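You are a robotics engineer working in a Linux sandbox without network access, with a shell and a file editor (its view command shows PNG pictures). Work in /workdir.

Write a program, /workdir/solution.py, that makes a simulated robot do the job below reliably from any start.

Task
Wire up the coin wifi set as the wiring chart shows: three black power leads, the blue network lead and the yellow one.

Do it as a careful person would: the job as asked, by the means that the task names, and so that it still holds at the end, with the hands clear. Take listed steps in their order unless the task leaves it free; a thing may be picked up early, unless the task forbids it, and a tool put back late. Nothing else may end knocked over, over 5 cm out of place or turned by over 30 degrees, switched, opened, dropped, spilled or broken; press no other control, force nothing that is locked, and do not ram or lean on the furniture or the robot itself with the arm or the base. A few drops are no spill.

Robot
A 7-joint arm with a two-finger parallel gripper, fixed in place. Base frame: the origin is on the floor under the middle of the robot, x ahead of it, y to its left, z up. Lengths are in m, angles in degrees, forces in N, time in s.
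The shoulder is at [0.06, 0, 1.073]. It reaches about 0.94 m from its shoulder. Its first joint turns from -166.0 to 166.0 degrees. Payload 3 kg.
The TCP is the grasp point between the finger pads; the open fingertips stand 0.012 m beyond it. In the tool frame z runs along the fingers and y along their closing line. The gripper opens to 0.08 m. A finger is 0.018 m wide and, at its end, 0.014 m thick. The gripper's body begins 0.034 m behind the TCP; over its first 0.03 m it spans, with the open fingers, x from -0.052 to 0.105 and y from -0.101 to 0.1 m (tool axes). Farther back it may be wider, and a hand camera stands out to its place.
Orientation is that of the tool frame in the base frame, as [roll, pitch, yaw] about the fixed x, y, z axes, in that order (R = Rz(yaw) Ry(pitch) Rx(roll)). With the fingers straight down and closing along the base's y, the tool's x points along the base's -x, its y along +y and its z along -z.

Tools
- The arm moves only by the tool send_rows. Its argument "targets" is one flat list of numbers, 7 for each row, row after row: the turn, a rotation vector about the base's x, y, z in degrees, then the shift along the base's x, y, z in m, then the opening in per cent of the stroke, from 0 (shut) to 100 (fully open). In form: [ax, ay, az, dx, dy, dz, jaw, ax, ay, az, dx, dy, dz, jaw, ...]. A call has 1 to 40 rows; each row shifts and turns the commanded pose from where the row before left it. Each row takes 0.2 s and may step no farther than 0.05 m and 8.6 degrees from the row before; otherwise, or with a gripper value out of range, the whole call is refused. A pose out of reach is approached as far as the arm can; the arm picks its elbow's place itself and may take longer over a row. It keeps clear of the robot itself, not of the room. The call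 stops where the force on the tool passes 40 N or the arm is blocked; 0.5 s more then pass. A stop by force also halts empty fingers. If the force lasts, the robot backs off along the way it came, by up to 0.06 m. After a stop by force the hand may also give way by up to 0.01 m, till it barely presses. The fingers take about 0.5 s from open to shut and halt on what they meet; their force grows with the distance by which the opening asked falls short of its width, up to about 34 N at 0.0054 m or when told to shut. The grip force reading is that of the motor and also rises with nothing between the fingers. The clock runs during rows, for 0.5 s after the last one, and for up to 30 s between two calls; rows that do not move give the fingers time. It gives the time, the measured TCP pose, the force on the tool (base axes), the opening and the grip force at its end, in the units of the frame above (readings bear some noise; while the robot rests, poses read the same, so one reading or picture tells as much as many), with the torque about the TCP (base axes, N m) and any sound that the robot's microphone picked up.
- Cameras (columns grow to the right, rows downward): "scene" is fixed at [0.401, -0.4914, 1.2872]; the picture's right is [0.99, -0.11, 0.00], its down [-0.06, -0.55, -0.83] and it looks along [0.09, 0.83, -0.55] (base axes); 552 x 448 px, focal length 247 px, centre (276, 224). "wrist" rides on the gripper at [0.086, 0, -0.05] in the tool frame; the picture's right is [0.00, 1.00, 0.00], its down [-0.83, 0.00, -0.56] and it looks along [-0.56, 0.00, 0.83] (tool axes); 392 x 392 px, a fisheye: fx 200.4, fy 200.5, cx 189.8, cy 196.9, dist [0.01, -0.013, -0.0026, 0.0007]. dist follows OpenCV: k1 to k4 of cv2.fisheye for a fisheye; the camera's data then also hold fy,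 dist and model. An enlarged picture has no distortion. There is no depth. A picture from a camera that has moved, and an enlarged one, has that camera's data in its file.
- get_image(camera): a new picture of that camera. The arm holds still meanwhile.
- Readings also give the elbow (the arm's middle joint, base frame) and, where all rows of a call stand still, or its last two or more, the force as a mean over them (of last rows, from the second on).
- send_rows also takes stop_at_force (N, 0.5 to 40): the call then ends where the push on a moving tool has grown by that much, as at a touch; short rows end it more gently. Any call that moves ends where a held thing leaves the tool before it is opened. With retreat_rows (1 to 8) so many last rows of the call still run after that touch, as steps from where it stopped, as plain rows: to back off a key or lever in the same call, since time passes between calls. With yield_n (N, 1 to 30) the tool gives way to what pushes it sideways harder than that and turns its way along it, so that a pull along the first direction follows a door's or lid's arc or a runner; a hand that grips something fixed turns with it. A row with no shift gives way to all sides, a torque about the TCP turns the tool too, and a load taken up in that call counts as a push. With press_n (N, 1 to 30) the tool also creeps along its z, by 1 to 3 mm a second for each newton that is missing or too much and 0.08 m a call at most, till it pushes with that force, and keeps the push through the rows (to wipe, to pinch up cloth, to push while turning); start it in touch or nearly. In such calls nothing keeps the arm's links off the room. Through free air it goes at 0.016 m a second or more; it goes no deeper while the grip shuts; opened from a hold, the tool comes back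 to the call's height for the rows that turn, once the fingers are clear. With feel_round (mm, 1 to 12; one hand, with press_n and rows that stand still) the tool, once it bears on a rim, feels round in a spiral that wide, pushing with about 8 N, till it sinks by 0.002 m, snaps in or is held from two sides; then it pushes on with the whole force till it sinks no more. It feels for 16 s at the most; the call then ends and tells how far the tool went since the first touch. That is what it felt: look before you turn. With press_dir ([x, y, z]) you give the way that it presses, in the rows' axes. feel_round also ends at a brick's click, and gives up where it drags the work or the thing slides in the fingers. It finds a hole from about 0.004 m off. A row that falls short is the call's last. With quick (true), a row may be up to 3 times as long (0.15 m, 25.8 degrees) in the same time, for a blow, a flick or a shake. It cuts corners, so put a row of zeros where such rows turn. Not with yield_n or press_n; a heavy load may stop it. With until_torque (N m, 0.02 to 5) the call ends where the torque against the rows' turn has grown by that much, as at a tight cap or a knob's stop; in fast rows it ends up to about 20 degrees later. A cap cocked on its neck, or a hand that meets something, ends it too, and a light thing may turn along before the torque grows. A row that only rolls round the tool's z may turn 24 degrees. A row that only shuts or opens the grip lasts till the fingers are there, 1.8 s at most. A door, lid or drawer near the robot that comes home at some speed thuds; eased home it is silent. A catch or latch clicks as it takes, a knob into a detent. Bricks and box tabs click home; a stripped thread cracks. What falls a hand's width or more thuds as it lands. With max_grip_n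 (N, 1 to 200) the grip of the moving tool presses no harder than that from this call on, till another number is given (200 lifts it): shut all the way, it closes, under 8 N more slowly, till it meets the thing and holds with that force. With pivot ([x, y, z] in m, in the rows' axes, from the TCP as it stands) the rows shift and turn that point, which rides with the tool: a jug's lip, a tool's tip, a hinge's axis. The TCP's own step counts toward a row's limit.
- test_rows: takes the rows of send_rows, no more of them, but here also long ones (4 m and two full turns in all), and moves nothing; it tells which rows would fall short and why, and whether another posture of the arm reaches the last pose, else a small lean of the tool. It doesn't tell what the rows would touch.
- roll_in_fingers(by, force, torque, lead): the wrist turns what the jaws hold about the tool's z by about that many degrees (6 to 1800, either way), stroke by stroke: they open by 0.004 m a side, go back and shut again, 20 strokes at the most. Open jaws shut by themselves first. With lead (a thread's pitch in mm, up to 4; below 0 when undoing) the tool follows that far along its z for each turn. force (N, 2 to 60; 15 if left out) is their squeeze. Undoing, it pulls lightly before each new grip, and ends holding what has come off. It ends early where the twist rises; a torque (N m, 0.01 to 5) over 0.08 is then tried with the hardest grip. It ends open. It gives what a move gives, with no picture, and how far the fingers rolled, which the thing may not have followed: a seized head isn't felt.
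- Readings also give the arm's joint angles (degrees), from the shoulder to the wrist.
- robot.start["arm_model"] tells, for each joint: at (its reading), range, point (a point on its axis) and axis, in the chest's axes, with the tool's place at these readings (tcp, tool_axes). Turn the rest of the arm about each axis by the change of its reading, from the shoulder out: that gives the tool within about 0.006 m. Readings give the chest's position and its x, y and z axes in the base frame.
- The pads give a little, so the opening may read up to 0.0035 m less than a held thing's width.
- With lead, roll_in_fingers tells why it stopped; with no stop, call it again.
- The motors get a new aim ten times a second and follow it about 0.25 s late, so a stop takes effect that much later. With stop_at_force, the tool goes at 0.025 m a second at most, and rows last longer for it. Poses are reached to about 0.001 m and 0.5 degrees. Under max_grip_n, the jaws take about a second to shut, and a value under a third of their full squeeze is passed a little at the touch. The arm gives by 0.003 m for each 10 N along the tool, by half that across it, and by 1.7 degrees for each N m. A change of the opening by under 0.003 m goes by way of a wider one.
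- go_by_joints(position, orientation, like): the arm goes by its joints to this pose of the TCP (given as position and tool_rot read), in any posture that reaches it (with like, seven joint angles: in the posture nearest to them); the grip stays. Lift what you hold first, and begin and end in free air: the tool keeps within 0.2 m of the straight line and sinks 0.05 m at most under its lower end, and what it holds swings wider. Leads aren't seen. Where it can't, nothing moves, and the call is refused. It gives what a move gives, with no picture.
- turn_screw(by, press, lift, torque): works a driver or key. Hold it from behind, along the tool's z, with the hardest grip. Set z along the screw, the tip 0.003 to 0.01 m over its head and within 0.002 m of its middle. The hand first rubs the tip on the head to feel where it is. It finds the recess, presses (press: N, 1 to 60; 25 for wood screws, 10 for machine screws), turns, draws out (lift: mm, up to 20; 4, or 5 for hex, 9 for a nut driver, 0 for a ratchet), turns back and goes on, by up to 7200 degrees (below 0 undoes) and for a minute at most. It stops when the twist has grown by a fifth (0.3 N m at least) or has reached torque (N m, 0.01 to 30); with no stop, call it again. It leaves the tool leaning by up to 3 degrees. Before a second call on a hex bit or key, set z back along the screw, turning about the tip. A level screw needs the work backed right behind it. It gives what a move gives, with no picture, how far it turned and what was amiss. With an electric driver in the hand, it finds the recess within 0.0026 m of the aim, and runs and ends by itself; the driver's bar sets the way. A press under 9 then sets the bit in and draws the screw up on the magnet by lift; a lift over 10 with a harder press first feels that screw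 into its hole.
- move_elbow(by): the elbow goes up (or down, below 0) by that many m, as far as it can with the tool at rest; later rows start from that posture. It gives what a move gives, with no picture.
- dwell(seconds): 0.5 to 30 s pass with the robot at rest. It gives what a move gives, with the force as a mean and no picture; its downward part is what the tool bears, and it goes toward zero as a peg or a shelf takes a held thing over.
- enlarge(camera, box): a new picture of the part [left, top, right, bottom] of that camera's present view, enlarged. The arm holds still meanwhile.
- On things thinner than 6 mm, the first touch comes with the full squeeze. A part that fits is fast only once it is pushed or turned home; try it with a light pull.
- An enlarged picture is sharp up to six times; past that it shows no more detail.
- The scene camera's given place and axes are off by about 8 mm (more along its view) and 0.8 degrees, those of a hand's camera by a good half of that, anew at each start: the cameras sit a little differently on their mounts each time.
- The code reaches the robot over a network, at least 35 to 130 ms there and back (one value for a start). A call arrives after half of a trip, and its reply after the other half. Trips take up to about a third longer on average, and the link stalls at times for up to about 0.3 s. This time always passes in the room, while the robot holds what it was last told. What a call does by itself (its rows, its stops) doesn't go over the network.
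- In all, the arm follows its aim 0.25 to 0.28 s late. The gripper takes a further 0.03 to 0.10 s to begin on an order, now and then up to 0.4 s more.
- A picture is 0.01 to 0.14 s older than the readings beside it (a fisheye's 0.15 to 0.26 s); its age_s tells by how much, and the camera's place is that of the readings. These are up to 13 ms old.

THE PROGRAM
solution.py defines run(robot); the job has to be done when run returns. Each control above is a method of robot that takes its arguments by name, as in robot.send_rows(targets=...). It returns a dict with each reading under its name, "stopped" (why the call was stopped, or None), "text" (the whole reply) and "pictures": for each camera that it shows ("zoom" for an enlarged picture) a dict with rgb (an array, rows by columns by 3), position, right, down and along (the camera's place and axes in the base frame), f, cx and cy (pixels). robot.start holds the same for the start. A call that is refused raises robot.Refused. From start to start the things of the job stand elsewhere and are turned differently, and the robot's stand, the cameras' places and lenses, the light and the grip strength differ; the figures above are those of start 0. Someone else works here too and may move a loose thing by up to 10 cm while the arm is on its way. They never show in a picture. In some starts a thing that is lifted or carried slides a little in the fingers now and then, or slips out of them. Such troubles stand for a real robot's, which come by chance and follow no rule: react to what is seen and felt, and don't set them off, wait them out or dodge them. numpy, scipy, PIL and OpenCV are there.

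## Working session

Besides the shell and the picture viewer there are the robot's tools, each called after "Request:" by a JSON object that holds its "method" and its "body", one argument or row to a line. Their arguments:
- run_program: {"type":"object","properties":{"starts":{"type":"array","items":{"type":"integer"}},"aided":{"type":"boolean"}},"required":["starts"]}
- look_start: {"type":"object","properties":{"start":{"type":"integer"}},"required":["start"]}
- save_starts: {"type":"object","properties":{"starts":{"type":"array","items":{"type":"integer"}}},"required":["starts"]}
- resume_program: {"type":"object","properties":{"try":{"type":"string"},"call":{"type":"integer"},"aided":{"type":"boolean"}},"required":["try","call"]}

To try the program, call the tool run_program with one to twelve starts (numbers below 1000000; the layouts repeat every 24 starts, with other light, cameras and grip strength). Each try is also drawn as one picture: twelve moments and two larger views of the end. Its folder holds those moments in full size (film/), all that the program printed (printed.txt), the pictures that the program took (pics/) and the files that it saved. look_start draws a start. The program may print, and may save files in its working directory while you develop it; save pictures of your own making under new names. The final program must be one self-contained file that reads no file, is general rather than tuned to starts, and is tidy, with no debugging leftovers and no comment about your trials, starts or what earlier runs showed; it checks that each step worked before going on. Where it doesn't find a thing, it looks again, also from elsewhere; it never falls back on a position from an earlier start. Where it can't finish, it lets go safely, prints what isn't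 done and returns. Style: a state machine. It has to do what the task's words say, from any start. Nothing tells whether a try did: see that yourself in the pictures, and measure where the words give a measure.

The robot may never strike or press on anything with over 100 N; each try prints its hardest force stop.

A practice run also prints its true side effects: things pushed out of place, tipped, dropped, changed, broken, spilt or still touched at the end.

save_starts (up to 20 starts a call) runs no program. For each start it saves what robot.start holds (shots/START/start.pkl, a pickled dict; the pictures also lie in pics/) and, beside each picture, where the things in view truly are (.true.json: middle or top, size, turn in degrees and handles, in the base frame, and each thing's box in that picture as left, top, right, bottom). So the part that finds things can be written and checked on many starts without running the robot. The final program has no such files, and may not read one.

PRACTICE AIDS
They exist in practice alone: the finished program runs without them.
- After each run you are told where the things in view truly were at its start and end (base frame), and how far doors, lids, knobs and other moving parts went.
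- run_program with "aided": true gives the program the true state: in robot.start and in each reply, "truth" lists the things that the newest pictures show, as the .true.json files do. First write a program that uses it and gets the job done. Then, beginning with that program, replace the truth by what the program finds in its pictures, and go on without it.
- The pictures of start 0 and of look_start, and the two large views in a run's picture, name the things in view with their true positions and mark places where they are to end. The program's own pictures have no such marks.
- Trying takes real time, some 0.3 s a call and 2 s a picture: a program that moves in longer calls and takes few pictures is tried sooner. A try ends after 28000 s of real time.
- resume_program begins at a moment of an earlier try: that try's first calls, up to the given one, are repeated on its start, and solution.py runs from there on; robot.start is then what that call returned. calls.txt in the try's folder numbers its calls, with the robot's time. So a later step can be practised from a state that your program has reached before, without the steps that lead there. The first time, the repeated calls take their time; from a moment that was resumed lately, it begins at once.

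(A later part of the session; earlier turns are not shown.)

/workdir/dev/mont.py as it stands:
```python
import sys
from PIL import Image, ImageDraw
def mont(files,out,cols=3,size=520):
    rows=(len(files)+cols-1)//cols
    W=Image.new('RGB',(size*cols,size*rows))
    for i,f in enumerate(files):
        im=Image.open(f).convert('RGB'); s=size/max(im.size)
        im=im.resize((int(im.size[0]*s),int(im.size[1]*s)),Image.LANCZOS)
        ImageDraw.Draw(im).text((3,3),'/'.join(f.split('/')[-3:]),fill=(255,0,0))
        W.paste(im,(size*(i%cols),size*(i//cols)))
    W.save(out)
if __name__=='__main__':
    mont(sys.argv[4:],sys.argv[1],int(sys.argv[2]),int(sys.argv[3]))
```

```bash
cd /workdir; mkdir -p src; cat > src/a_base.py <<'EOF'
"""Wire up the coin wifi set: three power leads and two network leads, ten plugs in all."""
import cv2
import numpy as np
from scipy import ndimage
from scipy.optimize import least_squares, minimize
from scipy.spatial import cKDTree
from scipy.spatial.transform import Rotation as Rot

UP = np.array([0.0, 0.0, 1.0])
TABLE_Z = 0.74


# ---------------------------------------------------------------- geometry

def unit(v):
    v = np.asarray(v, float)
    return v / (np.linalg.norm(v, axis=-1, keepdims=True) + 1e-12)


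def wrap(deg):
    return (deg + 180.0) % 360.0 - 180.0


def heading(deg):
    return np.array([np.cos(np.radians(deg)), np.sin(np.radians(deg)), 0.0])


def bearing(v):
    return float(np.degrees(np.arctan2(v[1], v[0])))


def turn(axis, deg):
    return Rot.from_rotvec(unit(axis) * deg, degrees=True).as_matrix()


def hand_axes(yaw, pitch=0.0, roll=0.0):
    """Fingers down, camera behind and looking along yaw; pitch leans the hand back, roll to the right."""
    return turn(UP, yaw) @ turn([1, 0, 0], roll) @ turn([0, 1, 0], -pitch) @ np.diag([-1.0, 1.0, -1.0])


class Frame:
    """An upright frame on the table: x into the devices' faces, y to the left, z up."""

    def __init__(self, origin, yaw):
        self.o, self.yaw, self.R = np.array(origin, float), float(yaw), turn(UP, yaw)

    def world(self, p):
        return np.asarray(p, float) @ self.R.T + self.o

    def local(self, p):
        return (np.asarray(p, float) - self.o) @ self.R


class View:
    """A picture with its camera model."""

    def __init__(self, pic, mount=None):
        self.pic, self.rgb = pic, np.ascontiguousarray(pic["rgb"], dtype=np.uint8)
        self.f, self.cx, self.cy = pic["f"], pic["cx"], pic["cy"]
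        self.fy = pic.get("fy", self.f)
        self.k = pic["dist"] if pic.get("model") == "fisheye" else None
        u, _, vt = np.linalg.svd(np.array([pic["right"], pic["down"], pic["along"]], float).T)
        self.given = np.array(pic["position"], float), u @ vt
        self.remount(np.zeros(6) if mount is None else mount)

    def remount(self, mount):
        """Correct the camera's place by a shift and a turn in its own axes."""
        p, R = self.given
        self.p, self.R = p + R @ mount[:3], R @ Rot.from_rotvec(mount[3:6]).as_matrix()
        return self

    def _bend(self, t):
        return 1 + self.k[0] * t ** 2 + self.k[1] * t ** 4 + self.k[2] * t ** 6 + self.k[3] * t ** 8

    def pixel(self, points):
        q = (np.asarray(points, float) - self.p) @ self.R
        if self.k is None:
            s = 1 / np.maximum(q[..., 2], 1e-4)
        else:
            r = np.hypot(q[..., 0], q[..., 1]) + 1e-12
            t = np.minimum(np.arctan2(r, q[..., 2]), 1.7)
            s = t * self._bend(t) / r
        return np.stack([self.f * s * q[..., 0] + self.cx, self.fy * s * q[..., 1] + self.cy], -1)

    def ray(self, uv):
        uv = np.asarray(uv, float)
        x, y = (uv[..., 0] - self.cx) / self.f, (uv[..., 1] - self.cy) / self.fy
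        z = np.ones_like(x)
        if self.k is not None:
            t = r = np.hypot(x, y) + 1e-12
            for _ in range(6):
                t = r / self._bend(t)
            x, y, z = np.sin(t) * x / r, np.sin(t) * y / r, np.cos(t)
        return unit(np.stack([x, y, z], -1) @ self.R.T)

    def on_plane(self, uv, point, normal=UP):
        r = self.ray(uv)
        return self.p + r * (((np.asarray(point) - self.p) @ normal) / (r @ normal))[..., None]

    def sample(self, points, image=None):
        """Picture values at a 2-D grid of points."""
        uv = (self.pixel(points) - 0.5).clip(-50, 3000).astype(np.float32)
        return cv2.remap(self.rgb if image is None else image, uv[..., 0], uv[..., 1], cv2.INTER_LINEAR)

    def hull(self, points, mask, value=1):
        """Paint the outline of a convex body into mask."""
        uv = (self.pixel(points).clip(-2000, 2000) * 8 - 4).astype(np.int32)
        cv2.fillConvexPoly(mask, cv2.convexHull(uv), value, shift=3)
        return mask


def box_edges(x0, x1, y0, y1, z0, z1, n=4):
    c = np.array([[x, y, z] for x in (x0, x1) for y in (y0, y1) for z in (z0, z1)])
    return np.vstack([np.linspace(c[i], c[j], n) for i in range(8) for j in range(i) if i ^ j in (1, 2, 4)])
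EOF
cat > src/b_coarse.py <<'EOF'


# ---------------------------------------------------------------- finding the row of devices

def blue_mask(rgb):
    a = rgb.astype(float)
    return (a[..., 2] > 1.5 * a[..., 0] + 8) & (a[..., 2] > 1.18 * a[..., 1])


def clear_pixels(view):
    """Pixels that show the room, not the lens's rim or the open hand."""
    v, u = np.mgrid[:view.rgb.shape[0], :view.rgb.shape[1]]
    if view.k is None:
        return np.ones(u.shape, bool)
    side = abs(u - view.cx)
    return (np.hypot(u - view.cx, v - view.cy) < 205) & (v < 335) & ~((v > 245) & (side > 62) & (v > 130 + side))


def find_row(views):
    """Rough frame of the row from the outlines of the blue coin timer and the black hub, with its misfit."""
    timer = [box_edges(0, 0.16, -0.092, 0.092, 0, 0.055), box_edges(0.06, 0.16, -0.092, 0.092, 0.055, 0.26)]
    hub, apron = box_edges(0, 0.08, 0.16, 0.29, 0, 0.055), box_edges(-0.2, -0.01, -0.15, 0.3, 0, 0)
    seen = []
    for view in views:
        m = cv2.morphologyEx(blue_mask(view.rgb).astype(np.uint8), cv2.MORPH_CLOSE, np.ones((5, 5)))
        n, label, stats, middle = cv2.connectedComponentsWithStats(cv2.morphologyEx(m, cv2.MORPH_OPEN, np.ones((5, 5))))
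        if n < 2 or stats[1:, 4].max() < 300:
            continue
        k = 1 + stats[1:, 4].argmax()
        a, clear = view.rgb.astype(float), clear_pixels(view)
        grey = a.mean(2)
        level = np.percentile(grey[clear], 85)
        wood = (a[..., 1] > 1.12 * a[..., 2]) & (grey > 0.6 * level)
        blue = ndimage.binary_fill_holes(label == k)
        seen.append((view, clear, blue & clear, (grey < 0.45 * level) & ~blue, wood, middle[k]))
    if not seen:
        return None, 9.0

    def misfit(q):
        frame, total = Frame([q[0], q[1], TABLE_Z], q[2]), 0.0
        for view, clear, blue, dark, wood, _ in seen:
            def outline(*bodies):
                m = np.zeros(clear.shape, np.uint8)
                for body in bodies:
                    view.hull(frame.world(body), m)
                return m.view(bool) & clear
            t = outline(*timer)
            total += 1 - np.count_nonzero(t & blue) / max(1, np.count_nonzero(t | blue))
            for body, expected in ((hub, dark), (apron, wood)):
                m = outline(body) & ~t
                total += 0.4 * (np.count_nonzero(m & ~expected) + 50) / (np.count_nonzero(m) + 100)
        return total / len(seen)

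    c = seen[0][0].on_plane(seen[0][5], [0, 0, TABLE_Z + 0.11])
    steps = (-0.08, -0.04, 0.0, 0.04, 0.08)
    guesses = [np.r_[(c - 0.09 * heading(a))[:2] + [dx, dy], a]
               for a in bearing(c) + np.arange(-75, 76, 15) for dx in steps for dy in steps]
    spread = np.vstack([np.zeros(3), np.diag([0.02, 0.02, 10.0])])
    best = min((minimize(misfit, g, method="Nelder-Mead", options=dict(initial_simplex=g + spread, maxfev=120))
                for g in sorted(guesses, key=misfit)[:4]), key=lambda r: r.fun)
    return Frame([best.x[0], best.x[1], TABLE_Z], best.x[2]), best.fun
EOF
cat > dev/lib.py <<'EOF'
import glob, json, os, pickle, sys, time
from PIL import Image
for _f in sorted(glob.glob('/workdir/src/*.py')):
    exec(compile(open(_f).read(), _f, 'exec'))
def loadpic(path):
    path=path.replace('.png','')
    d=json.load(open(path+'.json')); d['rgb']=np.array(Image.open(path+'.png').convert('RGB')); return d
def load(path,mount=None): return View(loadpic(path),mount)
def save(im,path='/workdir/v/a.png'): Image.fromarray(np.asarray(im).astype(np.uint8)).save(path)
def tile(ims,cols):
    h=max(i.shape[0] for i in ims); w=max(i.shape[1] for i in ims)
    rows=(len(ims)+cols-1)//cols; W=np.zeros((h*rows,w*cols,3),np.uint8)
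    for k,i in enumerate(ims):
        if i.ndim==2: i=np.dstack([i]*3)
        W[h*(k//cols):h*(k//cols)+i.shape[0],w*(k%cols):w*(k%cols)+i.shape[1]]=i
    return W
np.set_printoptions(precision=4,suppress=True,linewidth=170)
EOF
cat > dev/t3.py <<'EOF'
exec(open('/workdir/dev/lib.py').read())
for i in range(24):
    t=time.time()
    cams=[load(f'shots/{i}/pics/000_{n}') for n in ('wrist','scene')]
    q,f=find_row(cams); q1,f1=find_row(cams[:1])
    T=json.load(open(f'shots/{i}/pics/000_wrist.true.json'))['things']
    P=q.local([a['centre'] for a in T if 'plug' in a['name']])
    print(i,q.o[:2].round(3),round(q.yaw,1),round(f,2),'|',q1.o[:2].round(3),round(q1.yaw,1),round(f1,2),round(time.time()-t,1),np.sort(-P[:,0]).round(3)[[0,1,2,3,-1]],P[:,1].min().round(3),P[:,1].max().round(3))
EOF
python3 dev/t3.py
```

```text
0 [0.587 0.431] 46.1 0.42 | [0.598 0.423] 47.1 0.41 2.2 [0.05  0.063 0.088 0.109 0.276] 0.012 0.195
1 [0.617 0.498] 47.2 0.4 | [0.602 0.492] 48.2 0.33 1.5 [0.074 0.076 0.084 0.114 0.215] 0.045 0.293
2 [0.592 0.429] 46.3 0.35 | [0.59  0.429] 45.4 0.2 1.3 [0.049 0.088 0.14  0.14  0.262] 0.049 0.305
3 [0.401 0.46 ] 43.9 0.37 | [0.41  0.465] 46.0 0.35 1.2 [0.049 0.056 0.087 0.091 0.269] -0.029 0.257
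4 [0.589 0.438] 44.6 0.35 | [0.586 0.438] 43.8 0.29 1.3 [0.061 0.078 0.098 0.117 0.263] 0.05 0.296
5 [0.589 0.438] 44.3 0.35 | [0.586 0.43 ] 44.9 0.35 1.5 [0.051 0.072 0.091 0.108 0.272] 0.001 0.17
6 [0.564 0.513] 45.9 0.42 | [0.598 0.494] 48.0 0.34 1.7 [0.029 0.069 0.141 0.181 0.248] 0.011 0.209
7 [0.424 0.476] 46.7 0.45 | [0.425 0.468] 45.6 0.48 1.3 [0.048 0.087 0.1   0.129 0.272] 0.059 0.238
8 [ 0.615 -0.057] -2.8 0.43 | [ 0.616 -0.06 ] 0.6 0.36 1.2 [0.062 0.066 0.103 0.106 0.212] -0.025 0.222
9 [0.485 0.465] 46.7 0.42 | [0.489 0.468] 47.5 0.48 1.2 [0.061 0.072 0.101 0.11  0.277] 0.007 0.194
10 [0.518 0.426] 47.4 0.4 | [0.521 0.427] 46.8 0.33 1.2 [0.018 0.057 0.067 0.1   0.278] 0.006 0.255
11 [0.519 0.362] 42.2 0.37 | [0.514 0.363] 44.3 0.2 1.1 [0.075 0.079 0.087 0.114 0.211] 0.016 0.295
12 [0.445 0.501] 44.7 0.39 | [0.45  0.497] 46.6 0.41 1.2 [0.042 0.059 0.082 0.097 0.288] 0.05 0.205
13 [0.59  0.423] 45.1 0.39 | [0.585 0.425] 45.0 0.46 1.1 [0.052 0.081 0.087 0.12  0.275] 0.116 0.268
14 [0.577 0.501] 47.5 0.37 | [0.595 0.489] 49.5 0.41 1.2 [0.038 0.078 0.143 0.177 0.252] 0.002 0.276
15 [0.472 0.464] 43.7 0.35 | [0.472 0.473] 45.4 0.42 1.3 [0.035 0.068 0.075 0.105 0.275] -0.0 0.29
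16 [0.489 0.481] 44.3 0.42 | [0.464 0.461] 45.9 0.39 1.3 [0.062 0.1   0.107 0.107 0.211] -0.013 0.269
17 [0.586 0.5  ] 44.6 0.4 | [0.586 0.499] 46.1 0.38 1.2 [0.065 0.07  0.102 0.108 0.264] 0.041 0.243
18 [0.458 0.494] 46.1 0.31 | [0.459 0.494] 46.7 0.33 1.2 [0.072 0.076 0.111 0.114 0.254] 0.0 0.203
19 [0.491 0.457] 45.5 0.29 | [0.482 0.454] 46.1 0.33 1.1 [0.049 0.065 0.087 0.106 0.261] 0.053 0.306
20 [0.482 0.46 ] 43.4 0.32 | [0.484 0.461] 45.1 0.26 1.1 [0.059 0.072 0.099 0.111 0.241] 0.014 0.248
21 [0.567 0.398] 45.8 0.31 | [0.558 0.389] 45.0 0.27 1.3 [0.06  0.101 0.136 0.15  0.291] 0.022 0.286
22 [0.62  0.088] 0.9 0.45 | [0.623 0.088] 0.5 0.28 1.2 [0.042 0.051 0.082 0.087 0.273] 0.052 0.254
23 [0.627 0.467] 46.3 0.29 | [0.629 0.47 ] 45.9 0.16 1.4 [0.04  0.073 0.129 0.145 0.281] 0.049 0.322
```

```bash
cd /workdir; cat > src/c_arm.py <<'EOF'


# ---------------------------------------------------------------- the arm

class Arm:
    """Moves in absolute poses and takes pictures."""

    def __init__(self, robot):
        self.robot, self.mount, self.jaw = robot, np.zeros(6), 100.0
        self.note(robot.start)
        self.aim = self.p, self.R

    def note(self, reply):
        self.reply = reply
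        self.p = np.array(reply["position"], float)
        self.R = Rot.from_euler("xyz", reply["tool_rot"], degrees=True).as_matrix()
        self.gap = reply["finger_gap"]
        return reply

    def move(self, p, R, step=0.04, **options):
        d, rv = p - self.aim[0], Rot.from_matrix(R @ self.aim[1].T).as_rotvec(degrees=True)
        n = int(max(1, np.ceil(np.linalg.norm(d) / step), np.ceil(np.linalg.norm(rv) / 8)))
        self.note(self.robot.send_rows(targets=[float(a) for a in np.r_[rv / n, d / n, self.jaw]] * n, **options))
        self.aim = np.array(p), R
        return self.reply

    def rest(self, seconds=0.5):
        return self.note(self.robot.dwell(seconds=seconds))

    def look(self, camera="wrist"):
        pic = self.robot.get_image(camera=camera)["pictures"][camera]
        return View(pic, self.mount if camera == "wrist" else None)

    def zoom(self, wide, points, camera="wrist"):
        uv = wide.pixel(points).reshape(-1, 2)
        lo, hi = uv.min(0).clip(0, None), np.minimum(uv.max(0), wide.rgb.shape[1::-1])
        pic = self.robot.enlarge(camera=camera, box=[int(lo[0]), int(lo[1]), int(hi[0]), int(hi[1])])["pictures"]["zoom"]
        return View(pic, self.mount if camera == "wrist" else None)
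EOF
cat > dev/p_survey.py <<'EOF'

def run(robot):
    arm=Arm(robot)
    def go(p,R):
        arm.move(np.array(p),R)
        e=lambda: ((arm.p-p)*1000).round(1).tolist()+Rot.from_matrix(arm.R@R.T).as_rotvec(degrees=True).round(2).tolist()
        a=e(); arm.rest(); b=e()
        print(a,b,arm.reply['joint angles'],arm.reply['stopped'])
    row,f=find_row([View(robot.start['pictures'][c]) for c in ('wrist','scene')])
    go(np.r_[arm.p[:2],1.1],arm.R)
    go(row.world([-0.2,0.1,0.33]),hand_axes(row.yaw))
    row,f=find_row([arm.look()])
    print('ROW',row.o.tolist(),row.yaw,f)
    for y,w in ((0.42,.075),(0.225,.085),(0,.105),(-0.21,.07)):
        for x,dy,z,yaw,pitch in ((-0.08,0,0.11,0,5),(-0.06,.06,0.1,-35,5),(-0.06,-.06,0.1,35,-10)):
            go(row.world([x,y+dy,z]),hand_axes(row.yaw+yaw,pitch))
            v=arm.look()
            arm.zoom(v,row.world(box_edges(-0.005,0.005,y-w,y+w,-0.005,.065)))
    sc=arm.look('scene')
    for yaw in (0,90,-90,45):
        arm.jaw=30
        go(row.world([-0.2,0.1,0.15]),hand_axes(bearing(row.world([-0.2,0.1,0.15])-sc.p)+yaw if False else row.yaw+yaw))
        arm.zoom(sc,arm.p+box_edges(-.08,.08,-.08,.08,0,.1),'scene')
EOF
cat > dev/build.sh <<'EOF'
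#!/bin/bash
cd /workdir; cat src/*.py "$@" > solution.py; python3 -m py_compile solution.py
EOF
chmod +x dev/build.sh; dev/build.sh dev/p_survey.py
```

```text
(no output)
```

Request:
{"method": "run_program", "body": {
  "starts": [8,0,4,22]
}}

```text
start 8: the program ran to its end; ended at 66 s after 66 calls; force stops 0; side effects: none; picture: runs/004_start8/film.png
truly, at the start (base frame, m): power lead middle [0.56, 0.326, 0.742]; power plug middle [0.523, 0.169, 0.746], turned 174.0 degrees; power plug middle [0.563, 0.165, 0.746], turned 174.0 degrees; power lead middle [0.53, -0.206, 0.742]; power plug middle [0.436, -0.074, 0.746], turned 30.0 degrees; power plug middle [0.459, -0.062, 0.746], turned 29.0 degrees; power lead middle [0.488, 0.179, 0.745]; power plug middle [0.407, 0.042, 0.746], turned 158.0 degrees; power plug middle [0.445, 0.027, 0.746], turned 158.0 degrees; blue network lead middle [0.399, 0.317, 0.742]; blue network plug middle [0.418, 0.16, 0.746], turned -166.0 degrees; blue network plug middle [0.457, 0.17, 0.746], turned -166.0 degrees; yellow network lead middle [0.539, -0.079, 0.743]; yellow network plug middle [0.513, 0.031, 0.746], turned 4.0 degrees; yellow network plug middle [0.553, 0.035, 0.746], turned 4.0 degrees
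truly, at the end (base frame, m): power lead middle [0.56, 0.326, 0.742]; power plug middle [0.523, 0.169, 0.746], turned 174.0 degrees; power plug middle [0.563, 0.165, 0.746], turned 174.0 degrees; power lead middle [0.53, -0.206, 0.742]; power plug middle [0.436, -0.074, 0.746], turned 30.0 degrees; power plug middle [0.459, -0.062, 0.746], turned 29.0 degrees; power lead middle [0.488, 0.179, 0.745]; power plug middle [0.407, 0.042, 0.746], turned 158.0 degrees; power plug middle [0.445, 0.027, 0.746], turned 158.0 degrees; blue network lead middle [0.399, 0.317, 0.742]; blue network plug middle [0.418, 0.16, 0.746], turned -166.0 degrees; blue network plug middle [0.457, 0.17, 0.746], turned -166.0 degrees; yellow network lead middle [0.539, -0.079, 0.743]; yellow network plug middle [0.513, 0.031, 0.746], turned 4.0 degrees; yellow network plug middle [0.553, 0.035, 0.746], turned 4.0 degrees
[-0.8, 1.1, -0.9, 0.0, 0.0, 0.0] [-0.9, 0.9, -1.2, 0.0, 0.0, 0.0] [-6.1, -43.1, -9.5, 152.7, -6.9, 70.2, -10.7] None
[-1.2, 1.6, -1.2, -0.1, 0.0, 0.06] [-1.2, 1.1, -1.2, 0.1, -0.1, 0.16] [2.9, -33.3, 5.1, 151.0, 3.3, 62.0, 8.3] None
ROW [0.6167370755002348, -0.06446072429145489, 0.74] 0.19269937478560872 0.20555983184299967
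[1.2, 0.8, 1.3, 0.1, 0.2, 0.12] [1.1, 0.8, 1.2, 0.1, 0.2, 0.12] [19.2, 26.6, 17.6, 120.0, -19.9, 31.9, 51.2] None
[1.3, 1.8, -0.5, 0.06, 0.08, 0.01] [1.3, 1.8, -0.5, 0.06, 0.08, 0.01] [31.8, 35.0, 9.6, 105.4, -16.0, 39.8, 86.7] None
[-0.1, 1.3, -1.2, -0.04, 0.22, 0.39] [-0.1, 0.7, -0.8, -0.12, 0.16, 0.01] [7.7, 31.6, 24.4, 112.5, -17.6, 50.0, 7.4] None
[1.3, 1.1, -1.0, 0.3, 0.0, -0.17] [1.1, 1.6, -0.6, 0.1, 0.1, 0.02] [1.8, 15.1, 15.6, 139.5, -14.4, 21.8, 29.6] None
[-0.3, 0.8, 0.0, -0.11, 0.2, -0.01] [-0.1, 0.6, -0.4, -0.02, 0.14, 0.2] [14.3, 21.1, 9.4, 130.1, -16.5, 27.5, 72.1] None
[0.5, 1.5, -0.9, -0.04, 0.22, 0.19] [0.5, 1.7, -0.8, -0.06, 0.08, 0.01] [-8.5, 21.1, 20.5, 128.6, -17.1, 42.2, -10.2] None
[-1.6, 1.0, -1.3, 0.1, -0.1, 0.22] [-1.4, 1.1, -1.4, 0.0, -0.0, 0.01] [-21.2, 11.9, 12.4, 144.7, -5.5, 18.8, -4.2] None
[0.6, 1.0, -0.8, -0.08, 0.06, -0.1] [0.5, 1.1, -0.7, -0.08, 0.06, 0.1] [-4.3, 15.2, 3.4, 140.5, -10.6, 20.5, 43.4] None
[-1.4, 1.8, 0.7, 0.1, 0.2, 0.07] [-1.4, 1.8, 0.7, 0.02, 0.14, -0.01] [-25.3, 19.7, 12.4, 129.7, -18.5, 39.3, -33.3] None
[0.2, 1.0, 0.3, 0.0, -0.1, 0.11] [0.3, 0.7, -0.1, 0.0, -0.1, 0.01] [-38.7, 20.1, 8.3, 130.4, -0.5, 25.4, -30.9] None
[-0.5, 0.9, 0.7, 0.11, -0.2, -0.18] [-0.2, 1.3, 0.8, 0.11, -0.2, 0.12] [-22.2, 19.9, -0.9, 132.7, -1.4, 22.3, 12.8] None
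[-0.1, 1.0, 0.9, 0.06, -0.08, -0.09] [-0.2, 1.7, 1.0, 0.12, -0.16, 0.01] [-36.6, 29.5, 4.6, 113.0, -16.9, 42.6, -54.7] None
[-0.5, 3.1, -0.2, 0.0, -0.2, -0.19] [-0.1, 2.9, 0.2, 0.0, 0.0, 0.01] [-14.6, -12.1, 22.9, 163.5, 10.1, 28.0, -1.3] None
[0.4, 1.5, 0.6, 0.3, -0.2, 0.21] [0.4, 1.4, 0.4, 0.3, -0.1, 0.01] [-1.5, -11.5, 8.1, 163.7, 4.2, 27.6, -87.4] None
[0.1, 1.4, 0.2, -0.1, -0.0, -0.29] [-0.0, 1.5, 0.1, -0.1, -0.0, 0.01] [-27.4, -13.6, 37.1, 163.3, 17.0, 28.7, 83.8] None
[-0.3, 1.4, -0.1, 0.07, 0.07, 0.11] [-0.2, 1.4, -0.1, 0.07, 0.07, -0.09] [-8.9, -11.7, 16.3, 163.6, 7.3, 27.8, -44.4] None

start 0: the program ran to its end; ended at 63 s after 66 calls; force stops 0; side effects: none; picture: runs/004_start0/film.png
truly, at the start (base frame, m): power lead middle [0.35, 0.571, 0.742]; power plug middle [0.443, 0.447, 0.746], turned -149.0 degrees; power plug middle [0.477, 0.467, 0.746], turned -149.0 degrees; power lead middle [0.536, 0.285, 0.744]; power plug middle [0.385, 0.346, 0.746], turned 63.0 degrees; power plug middle [0.406, 0.38, 0.746], turned 58.0 degrees; power lead middle [0.151, 0.391, 0.68]; power plug middle [0.28, 0.343, 0.746], turned 73.0 degrees; power plug middle [0.273, 0.386, 0.746], turned 86.0 degrees; blue network lead middle [0.248, 0.555, 0.742]; blue network plug middle [0.344, 0.429, 0.746], turned -136.0 degrees; blue network plug middle [0.372, 0.457, 0.746], turned -136.0 degrees; yellow network lead middle [0.555, 0.286, 0.744]; yellow network plug middle [0.481, 0.381, 0.746], turned 29.0 degrees; yellow network plug middle [0.534, 0.394, 0.746], turned 28.0 degrees
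truly, at the end (base frame, m): power lead middle [0.35, 0.571, 0.742]; power plug middle [0.443, 0.447, 0.746], turned -149.0 degrees; power plug middle [0.477, 0.467, 0.746], turned -149.0 degrees; power lead middle [0.536, 0.285, 0.744]; power plug middle [0.385, 0.346, 0.746], turned 63.0 degrees; power plug middle [0.406, 0.38, 0.746], turned 58.0 degrees; power lead middle [0.151, 0.391, 0.68]; power plug middle [0.28, 0.343, 0.746], turned 73.0 degrees; power plug middle [0.273, 0.386, 0.746], turned 86.0 degrees; blue network lead middle [0.248, 0.555, 0.742]; blue network plug middle [0.344, 0.429, 0.746], turned -136.0 degrees; blue network plug middle [0.372, 0.457, 0.746], turned -136.0 degrees; yellow network lead middle [0.555, 0.286, 0.744]; yellow network plug middle [0.481, 0.381, 0.746], turned 29.0 degrees; yellow network plug middle [0.534, 0.394, 0.746], turned 28.0 degrees
[0.0, 2.3, 0.1, 0.1, 0.0, -0.0] [0.0, 2.1, -0.4, 0.0, 0.0, 0.0] [61.9, -37.7, 1.2, 149.6, 0.8, 68.1, 62.6] None
[0.7, -0.1, 1.1, -0.22, 0.35, 0.06] [0.2, -0.3, 0.9, -0.22, 0.21, -0.14] [65.8, -12.5, -16.7, 132.0, -4.0, 60.4, 5.6] None
ROW [0.591555373173768, 0.4200691446714815, 0.74] 45.98777341356554 0.2062853141564929
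[-1.5, -1.0, -2.4, -0.14, 0.14, -0.09] [-1.0, -1.2, -2.1, -0.0, 0.14, -0.08] [80.6, 36.6, -5.6, 101.5, 1.6, 37.7, 29.2] None
[-1.1, -0.5, -0.2, 0.1, 0.02, -0.38] [-1.5, -0.5, -0.1, 0.2, 0.04, -0.07] [89.2, 46.9, -12.2, 84.8, 5.8, 47.2, 66.2] None
[0.0, -0.5, 0.6, -0.1, 0.02, 0.31] [-0.4, -1.2, 0.0, -0.1, 0.02, 0.01] [69.6, 42.3, 0.7, 89.2, -2.8, 58.5, -9.1] None
[0.4, -1.9, 1.2, 0.28, 0.0, -0.37] [0.5, -1.8, 0.9, 0.07, -0.07, -0.19] [65.4, 26.6, -6.5, 119.1, 3.5, 29.6, 11.0] None
[-1.6, -1.9, -1.0, -0.1, -0.02, -0.4] [-1.6, -1.8, -0.6, 0.0, -0.0, -0.09] [79.0, 33.8, -15.2, 109.5, 7.5, 35.0, 49.6] None
[-0.5, -2.3, 0.4, 0.2, -0.03, -0.09] [-0.6, -2.3, 0.5, 0.11, 0.08, -0.11] [57.7, 33.5, -4.2, 105.2, -2.7, 50.3, -25.0] None
[-1.2, -2.6, 1.6, 0.35, 0.08, -0.06] [-1.3, -2.5, 1.4, 0.14, 0.0, 0.12] [46.2, 25.5, -8.8, 121.1, 9.3, 29.0, -15.7] None
[-0.3, -2.9, -0.4, -0.1, -0.02, -0.6] [-0.6, -2.7, -0.2, -0.1, -0.02, -0.3] [61.8, 30.0, -18.2, 117.1, 11.8, 30.6, 25.5] None
[-1.9, -1.7, 0.6, 0.23, 0.16, 0.28] [-1.5, -2.3, 0.8, 0.21, 0.07, -0.0] [40.5, 34.6, -7.6, 103.9, -3.7, 48.5, -44.3] None
[-1.2, -0.4, -0.2, 0.21, -0.07, -0.28] [-1.4, -0.5, -0.2, 0.07, -0.21, -0.1] [28.6, 34.8, -10.5, 105.1, 13.7, 36.6, -36.4] None
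[-0.8, -1.7, -0.7, -0.18, -0.14, -0.31] [-1.0, -1.2, -0.4, -0.08, -0.12, 0.0] [42.2, 36.1, -18.3, 106.8, 16.1, 34.7, 3.7] None
[-0.6, -2.1, -0.3, -0.02, -0.1, 0.13] [-0.7, -2.2, 0.0, -0.02, -0.1, 0.03] [25.1, 47.1, -10.2, 82.6, -1.8, 55.2, -62.1] None
[-0.6, -1.5, -1.0, -0.07, -0.21, 0.01] [-0.4, -1.4, -1.1, -0.07, -0.21, 0.01] [53.0, 5.3, -5.8, 143.3, 0.7, 31.4, 0.6] None
[-0.4, -2.5, 0.7, 0.07, -0.07, 0.01] [-0.5, -2.3, 0.4, 0.07, -0.07, -0.29] [45.6, 4.9, 1.4, 143.4, -0.2, 31.5, -88.6] None
[0.2, -3.0, 0.2, -0.35, 0.07, -0.19] [0.2, -3.0, 0.2, -0.35, 0.06, 0.11] [59.1, 5.2, -12.0, 143.1, 1.7, 32.1, 89.7] None
[0.3, -2.9, 0.1, -0.2, -0.1, 0.01] [0.1, -2.8, 0.2, -0.1, -0.1, -0.19] [48.2, 5.0, -1.2, 143.3, -0.2, 31.7, -43.6] None

start 4: the program ran to its end; ended at 68 s after 66 calls; force stops 0; side effects: none; picture: runs/004_start4/film.png
truly, at the start (base frame, m): power lead middle [0.282, 0.608, 0.742]; power plug middle [0.398, 0.492, 0.746], turned -114.0 degrees; power plug middle [0.415, 0.528, 0.746], turned -114.0 degrees; power lead middle [0.526, 0.224, 0.742]; power plug middle [0.39, 0.312, 0.746], turned 50.0 degrees; power plug middle [0.416, 0.343, 0.746], turned 50.0 degrees; power lead middle [0.222, 0.477, 0.742]; power plug middle [0.307, 0.349, 0.746], turned -155.0 degrees; power plug middle [0.344, 0.366, 0.746], turned -155.0 degrees; blue network lead middle [0.156, 0.645, 0.742]; blue network plug middle [0.259, 0.524, 0.746], turned -132.0 degrees; blue network plug middle [0.286, 0.554, 0.746], turned -132.0 degrees; yellow network lead middle [0.576, 0.346, 0.743]; yellow network plug middle [0.471, 0.391, 0.746], turned 57.0 degrees; yellow network plug middle [0.493, 0.424, 0.746], turned 57.0 degrees
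truly, at the end (base frame, m): power lead middle [0.282, 0.608, 0.742]; power plug middle [0.398, 0.492, 0.746], turned -114.0 degrees; power plug middle [0.415, 0.528, 0.746], turned -114.0 degrees; power lead middle [0.526, 0.224, 0.742]; power plug middle [0.39, 0.312, 0.746], turned 50.0 degrees; power plug middle [0.416, 0.343, 0.746], turned 50.0 degrees; power lead middle [0.222, 0.477, 0.742]; power plug middle [0.307, 0.349, 0.746], turned -155.0 degrees; power plug middle [0.344, 0.366, 0.746], turned -155.0 degrees; blue network lead middle [0.156, 0.645, 0.742]; blue network plug middle [0.259, 0.524, 0.746], turned -132.0 degrees; blue network plug middle [0.286, 0.554, 0.746], turned -132.0 degrees; yellow network lead middle [0.576, 0.346, 0.743]; yellow network plug middle [0.471, 0.391, 0.746], turned 57.0 degrees; yellow network plug middle [0.493, 0.424, 0.746], turned 57.0 degrees
[-0.1, -0.2, -0.4, 0.0, 0.0, 0.0] [0.0, -0.2, -0.1, 0.0, 0.0, 0.0] [6.4, -24.6, 1.3, 139.7, 0.6, 64.9, 7.3] None
[0.9, 2.2, -0.9, -0.14, 0.0, 0.04] [0.9, 2.2, -0.9, -0.14, 0.0, 0.04] [27.1, -10.6, 21.5, 130.1, 4.4, 60.0, 1.4] None
ROW [0.5798573131548446, 0.42563920727947224, 0.74] 43.854764969003014 0.16722164789853244
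[0.1, -0.2, -0.2, -0.42, 0.01, -0.18] [0.5, -1.2, -0.4, -0.21, -0.07, -0.17] [56.4, 41.9, 22.7, 95.5, -25.9, 43.6, 48.1] None
[-0.4, 0.1, 0.0, 0.0, -0.0, 0.05] [-0.4, 0.1, 0.1, 0.02, -0.1, 0.05] [68.9, 51.4, 14.8, 76.7, -20.6, 52.8, 81.8] None
[-2.0, 0.8, 1.2, 0.2, -0.04, 0.15] [-0.4, 1.1, 1.1, 0.2, -0.04, -0.05] [49.4, 49.2, 28.3, 83.2, -25.1, 64.0, 5.5] None
[0.4, 0.6, 0.0, 0.28, -0.01, -0.14] [0.5, 0.8, -0.2, 0.07, -0.07, -0.05] [38.5, 30.0, 21.7, 116.0, -22.3, 32.7, 31.7] None
[-0.2, 0.6, 0.6, -0.28, -0.14, 0.02] [-0.4, 0.3, 0.4, -0.17, -0.23, 0.33] [53.0, 35.4, 13.2, 105.4, -19.3, 38.6, 69.4] None
[-1.3, 0.4, 0.8, 0.1, -0.02, 0.15] [-1.5, 0.5, 0.7, 0.1, -0.02, -0.05] [30.9, 38.0, 27.2, 102.5, -25.3, 54.9, -7.7] None
[-1.7, 2.7, 0.8, -0.14, -0.14, -0.07] [-1.7, 2.7, 0.8, -0.14, -0.14, -0.07] [17.5, 26.6, 20.8, 121.5, -17.7, 29.6, 7.3] None
[0.7, 0.2, 0.8, 0.0, -0.0, -0.05] [1.4, -0.3, 0.5, -0.02, 0.1, -0.05] [32.9, 29.2, 11.6, 116.7, -16.2, 31.5, 47.7] None
[-1.9, -0.3, -0.9, 0.1, -0.02, 0.15] [-2.0, -0.0, -0.6, 0.08, -0.12, 0.06] [15.3, 35.7, 21.5, 104.8, -25.1, 51.4, -27.7] None
[-0.1, -0.7, -1.1, -0.07, 0.07, -0.05] [-0.1, -1.0, -1.0, -0.14, 0.0, 0.04] [1.1, 33.7, 19.0, 109.1, -14.4, 35.0, -15.6] None
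[-1.7, 0.6, -0.4, 0.2, 0.03, -0.04] [-1.5, 0.3, -0.4, 0.2, 0.03, 0.06] [15.9, 33.0, 9.9, 110.3, -12.0, 32.8, 24.9] None
[-0.3, 1.6, 0.5, 0.04, 0.19, 0.11] [-0.6, 1.4, 0.1, 0.02, 0.1, -0.17] [4.0, 45.3, 17.4, 86.9, -25.3, 56.9, -46.4] None
[-2.7, -1.1, 2.9, -0.01, -0.42, -0.26] [-2.0, -1.1, 3.1, -0.0, -0.14, -0.05] [18.1, 5.4, 31.0, 143.3, -5.5, 32.1, 9.8] None
[-0.7, -0.3, 0.4, 0.07, -0.07, 0.15] [-0.7, 0.2, 0.6, 0.07, -0.07, -0.15] [10.9, 6.7, 37.9, 142.9, -7.7, 32.0, -78.6] None
[-0.6, 0.4, 0.5, 0.07, -0.07, -0.05] [-0.5, 0.4, 0.6, 0.07, -0.07, -0.05] [26.3, 5.7, 22.9, 142.9, -4.3, 31.9, 98.9] None
[-1.0, -0.4, -0.1, -0.1, -0.1, 0.05] [-0.9, -0.4, 0.1, -0.0, -0.1, -0.15] [16.4, 6.2, 32.5, 142.9, -6.6, 31.9, -34.3] None

start 22: the program ran to its end; ended at 68 s after 66 calls; force stops 0; side effects: none; picture: runs/004_start22/film.png
truly, at the start (base frame, m): power lead middle [0.559, 0.49, 0.742]; power plug middle [0.529, 0.341, 0.746], turned 158.0 degrees; power plug middle [0.566, 0.326, 0.746], turned 158.0 degrees; power lead middle [0.487, 0.011, 0.743]; power plug middle [0.385, 0.137, 0.746], turned 20.0 degrees; power plug middle [0.426, 0.158, 0.746], turned 41.0 degrees; power lead middle [0.332, 0.455, 0.742]; power plug middle [0.344, 0.294, 0.746], turned -168.0 degrees; power plug middle [0.383, 0.302, 0.746], turned -168.0 degrees; blue network lead middle [0.495, 0.359, 0.742]; blue network plug middle [0.536, 0.215, 0.746], turned -173.0 degrees; blue network plug middle [0.576, 0.22, 0.746], turned -173.0 degrees; yellow network lead middle [0.469, 0.12, 0.743]; yellow network plug middle [0.442, 0.231, 0.746], turned 3.0 degrees; yellow network plug middle [0.482, 0.232, 0.746], turned 2.0 degrees
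truly, at the end (base frame, m): power lead middle [0.559, 0.49, 0.742]; power plug middle [0.529, 0.341, 0.746], turned 158.0 degrees; power plug middle [0.566, 0.326, 0.746], turned 158.0 degrees; power lead middle [0.487, 0.011, 0.743]; power plug middle [0.385, 0.137, 0.746], turned 20.0 degrees; power plug middle [0.426, 0.158, 0.746], turned 41.0 degrees; power lead middle [0.332, 0.455, 0.742]; power plug middle [0.344, 0.294, 0.746], turned -168.0 degrees; power plug middle [0.383, 0.302, 0.746], turned -168.0 degrees; blue network lead middle [0.495, 0.359, 0.742]; blue network plug middle [0.536, 0.215, 0.746], turned -173.0 degrees; blue network plug middle [0.576, 0.22, 0.746], turned -173.0 degrees; yellow network lead middle [0.469, 0.12, 0.743]; yellow network plug middle [0.442, 0.231, 0.746], turned 3.0 degrees; yellow network plug middle [0.482, 0.232, 0.746], turned 2.0 degrees
[-1.1, -1.1, 0.7, 0.0, -0.1, 0.0] [-1.0, -1.1, 0.4, 0.0, 0.0, 0.0] [5.4, -10.0, -8.3, 125.4, -1.6, 64.5, -2.1] None
[0.9, -1.3, -0.5, -0.0, -0.0, -0.19] [1.1, -1.6, -0.4, 0.1, 0.1, -0.19] [16.8, -25.3, 9.5, 144.5, 4.8, 60.7, 22.3] None
ROW [0.6119810940837167, 0.08499620097137901, 0.74] 0.011614435127595607 0.21975112782935668
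[-1.0, 1.0, 0.1, -0.2, 0.1, 0.17] [-1.3, 0.7, -0.3, -0.1, -0.0, 0.18] [34.5, 40.2, 15.1, 95.9, -19.7, 43.1, 59.8] None
[-0.2, 0.6, 0.0, -0.08, 0.06, -0.02] [-0.2, 0.6, 0.0, -0.08, 0.06, -0.02] [44.6, 52.4, 7.6, 73.3, -13.4, 54.9, 92.0] None
[0.4, 0.0, 1.7, 0.22, 0.03, 0.15] [0.1, 0.3, 0.3, -0.03, 0.22, 0.17] [23.1, 44.5, 23.0, 89.6, -17.0, 60.0, 16.3] None
[-1.4, -0.4, 0.9, 0.2, -0.2, 0.11] [-1.8, -0.6, 0.7, 0.0, -0.1, 0.29] [19.1, 22.0, 13.7, 127.3, -16.7, 27.9, 46.0] None
[0.7, -0.5, 0.6, -0.05, 0.28, 0.07] [0.4, -0.2, 0.8, 0.03, 0.22, 0.28] [31.4, 30.1, 6.3, 113.5, -13.3, 35.8, 82.2] None
[0.9, -0.7, 0.1, 0.36, 0.01, 0.04] [1.0, -0.9, 0.3, 0.28, -0.05, -0.25] [5.2, 27.4, 22.2, 118.6, -15.6, 46.7, 3.0] None
[-0.7, 0.4, 0.5, 0.2, -0.2, 0.01] [-0.9, 0.5, 0.4, 0.2, -0.1, 0.11] [-4.2, 11.6, 13.2, 144.8, -9.9, 19.1, 17.7] None
[-0.2, 1.1, -0.5, -0.0, -0.0, -0.31] [-0.1, 1.1, -0.3, -0.0, -0.0, -0.11] [11.3, 17.2, 4.9, 136.6, -13.3, 23.6, 63.0] None
[0.3, 0.1, 0.4, 0.25, -0.19, 0.07] [0.3, 0.2, 0.6, 0.25, -0.19, -0.03] [-10.6, 18.0, 14.0, 132.4, -14.8, 39.4, -19.6] None
[-0.7, -0.9, -0.6, 0.3, -0.1, -0.29] [-0.7, -0.9, -0.7, 0.1, -0.0, -0.2] [-22.9, 12.6, 7.4, 143.1, -0.4, 19.6, -15.3] None
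[1.1, 0.1, -0.2, -0.0, -0.0, -0.41] [0.5, 0.4, -0.2, 0.08, -0.06, -0.1] [-8.4, 15.1, 0.7, 140.9, -7.0, 19.6, 33.9] None
[0.2, 0.9, -1.6, 0.22, 0.03, 0.15] [0.2, 0.8, -1.2, 0.11, -0.16, -0.11] [-25.9, 21.1, 6.6, 127.5, -16.8, 38.5, -40.7] None
[1.4, 3.8, 1.1, -0.3, -0.2, -0.01] [1.7, 3.4, 1.0, -0.2, -0.2, 0.09] [0.2, -5.5, 28.8, 156.0, 4.9, 28.8, 24.6] None
[0.2, 1.6, -0.7, 0.1, 0.0, 0.19] [0.2, 1.6, -0.7, 0.1, -0.0, -0.11] [7.8, -5.2, 20.8, 156.5, 4.1, 28.4, -65.0] None
[-0.2, 0.7, -0.2, -0.3, -0.3, -0.21] [-0.2, 0.7, -0.3, -0.3, -0.3, -0.11] [-10.1, -6.5, 39.6, 156.5, 7.8, 28.6, 112.6] None
[0.1, 1.0, 0.0, 0.07, 0.07, 0.09] [0.1, 1.1, 0.1, 0.07, 0.07, -0.11] [3.0, -5.6, 25.8, 156.4, 5.3, 28.7, -20.8] None
```

```bash
cd /workdir; ls runs/004_start8/pics/*zoom.png | tail -5; python3 dev/mont.py v/a.png 4 400 $(for s in 8 0 22; do ls runs/004_start$s/pics/*zoom.png | tail -4; done); python3 dev/mont.py v/b.png 4 400 $(ls runs/004_start4/pics/*zoom.png | head -12)
```

```text
runs/004_start8/pics/060_zoom.png
runs/004_start8/pics/064_zoom.png
runs/004_start8/pics/068_zoom.png
runs/004_start8/pics/072_zoom.png
runs/004_start8/pics/076_zoom.png
```

View /workdir/v/a.png

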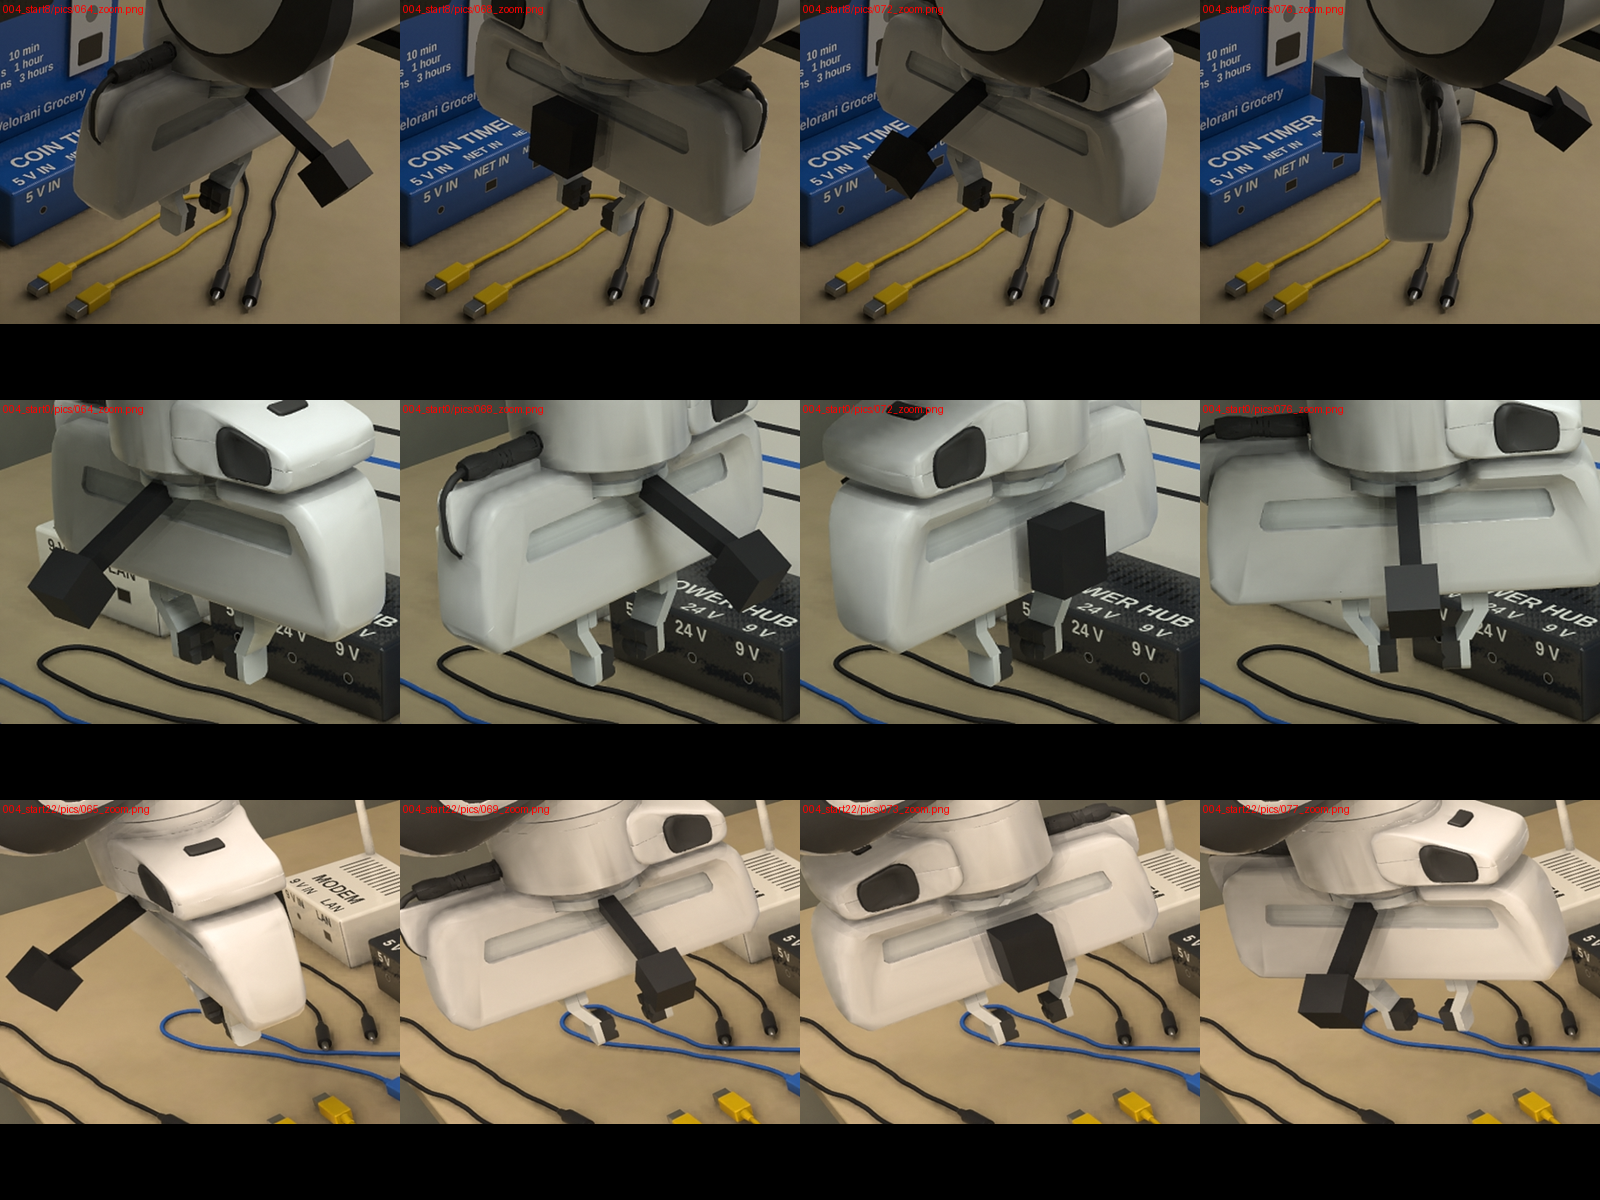

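View /workdir/v/b.png

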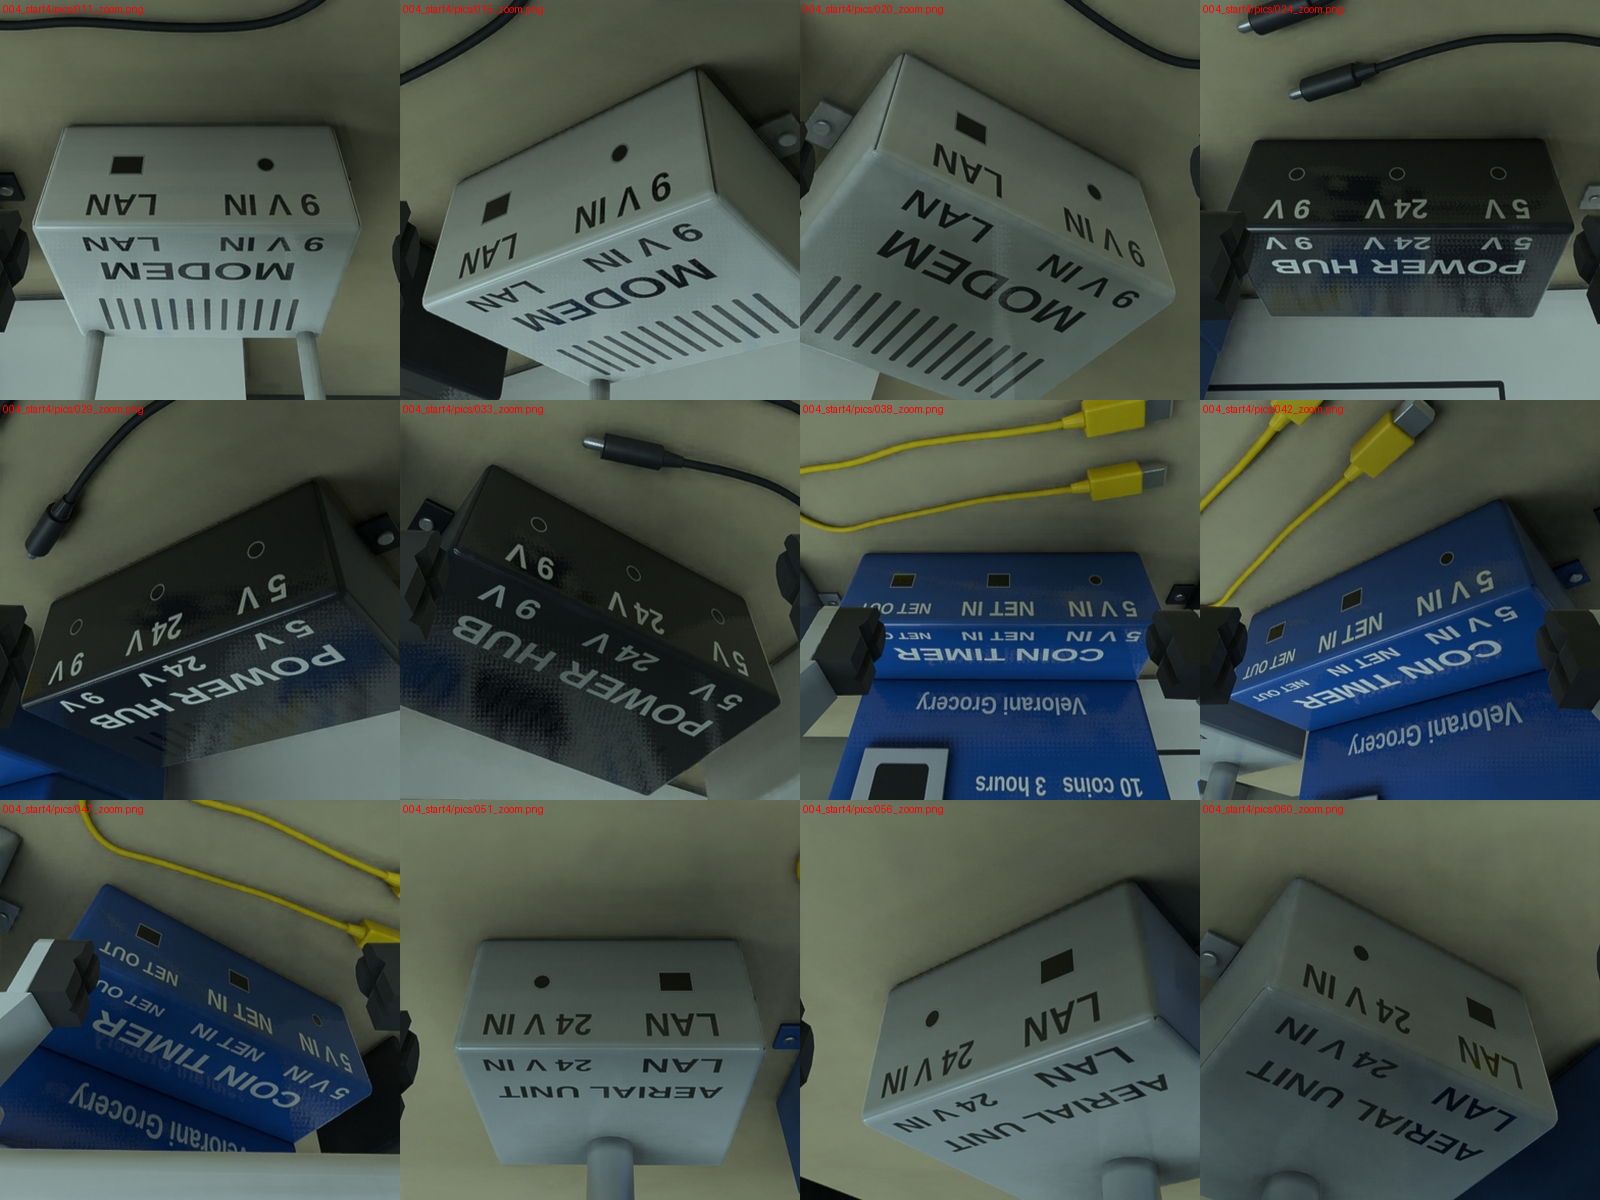

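```bash
cd /workdir; cat > dev/t4.py <<'EOF'
exec(open('/workdir/dev/lib.py').read())
import re
ims=[]
for s in (8,0,4,22):
    d=f'runs/004_start{s}/'
    m=re.search(r'ROW (\[.*\]) (\S+)',open(d+'printed.txt').read()); row=Frame(json.loads(m[1]),float(m[2]))
    fs=sorted(glob.glob(d+'pics/*zoom.png'))[:12]
    strip=[]
    for k,y in enumerate((0.42,0.225,0,-0.21)):
        v=load(fs[3*k])
        yy,zz=np.meshgrid(y+.1-np.arange(400)*.0005,.07-np.arange(180)*.0005)
        strip.append(v.sample(row.world(np.stack([0*yy,yy,zz],-1))))
    ims+=strip
save(tile(ims,4))
EOF
python3 dev/t4.py
```

```text
(no output)
```

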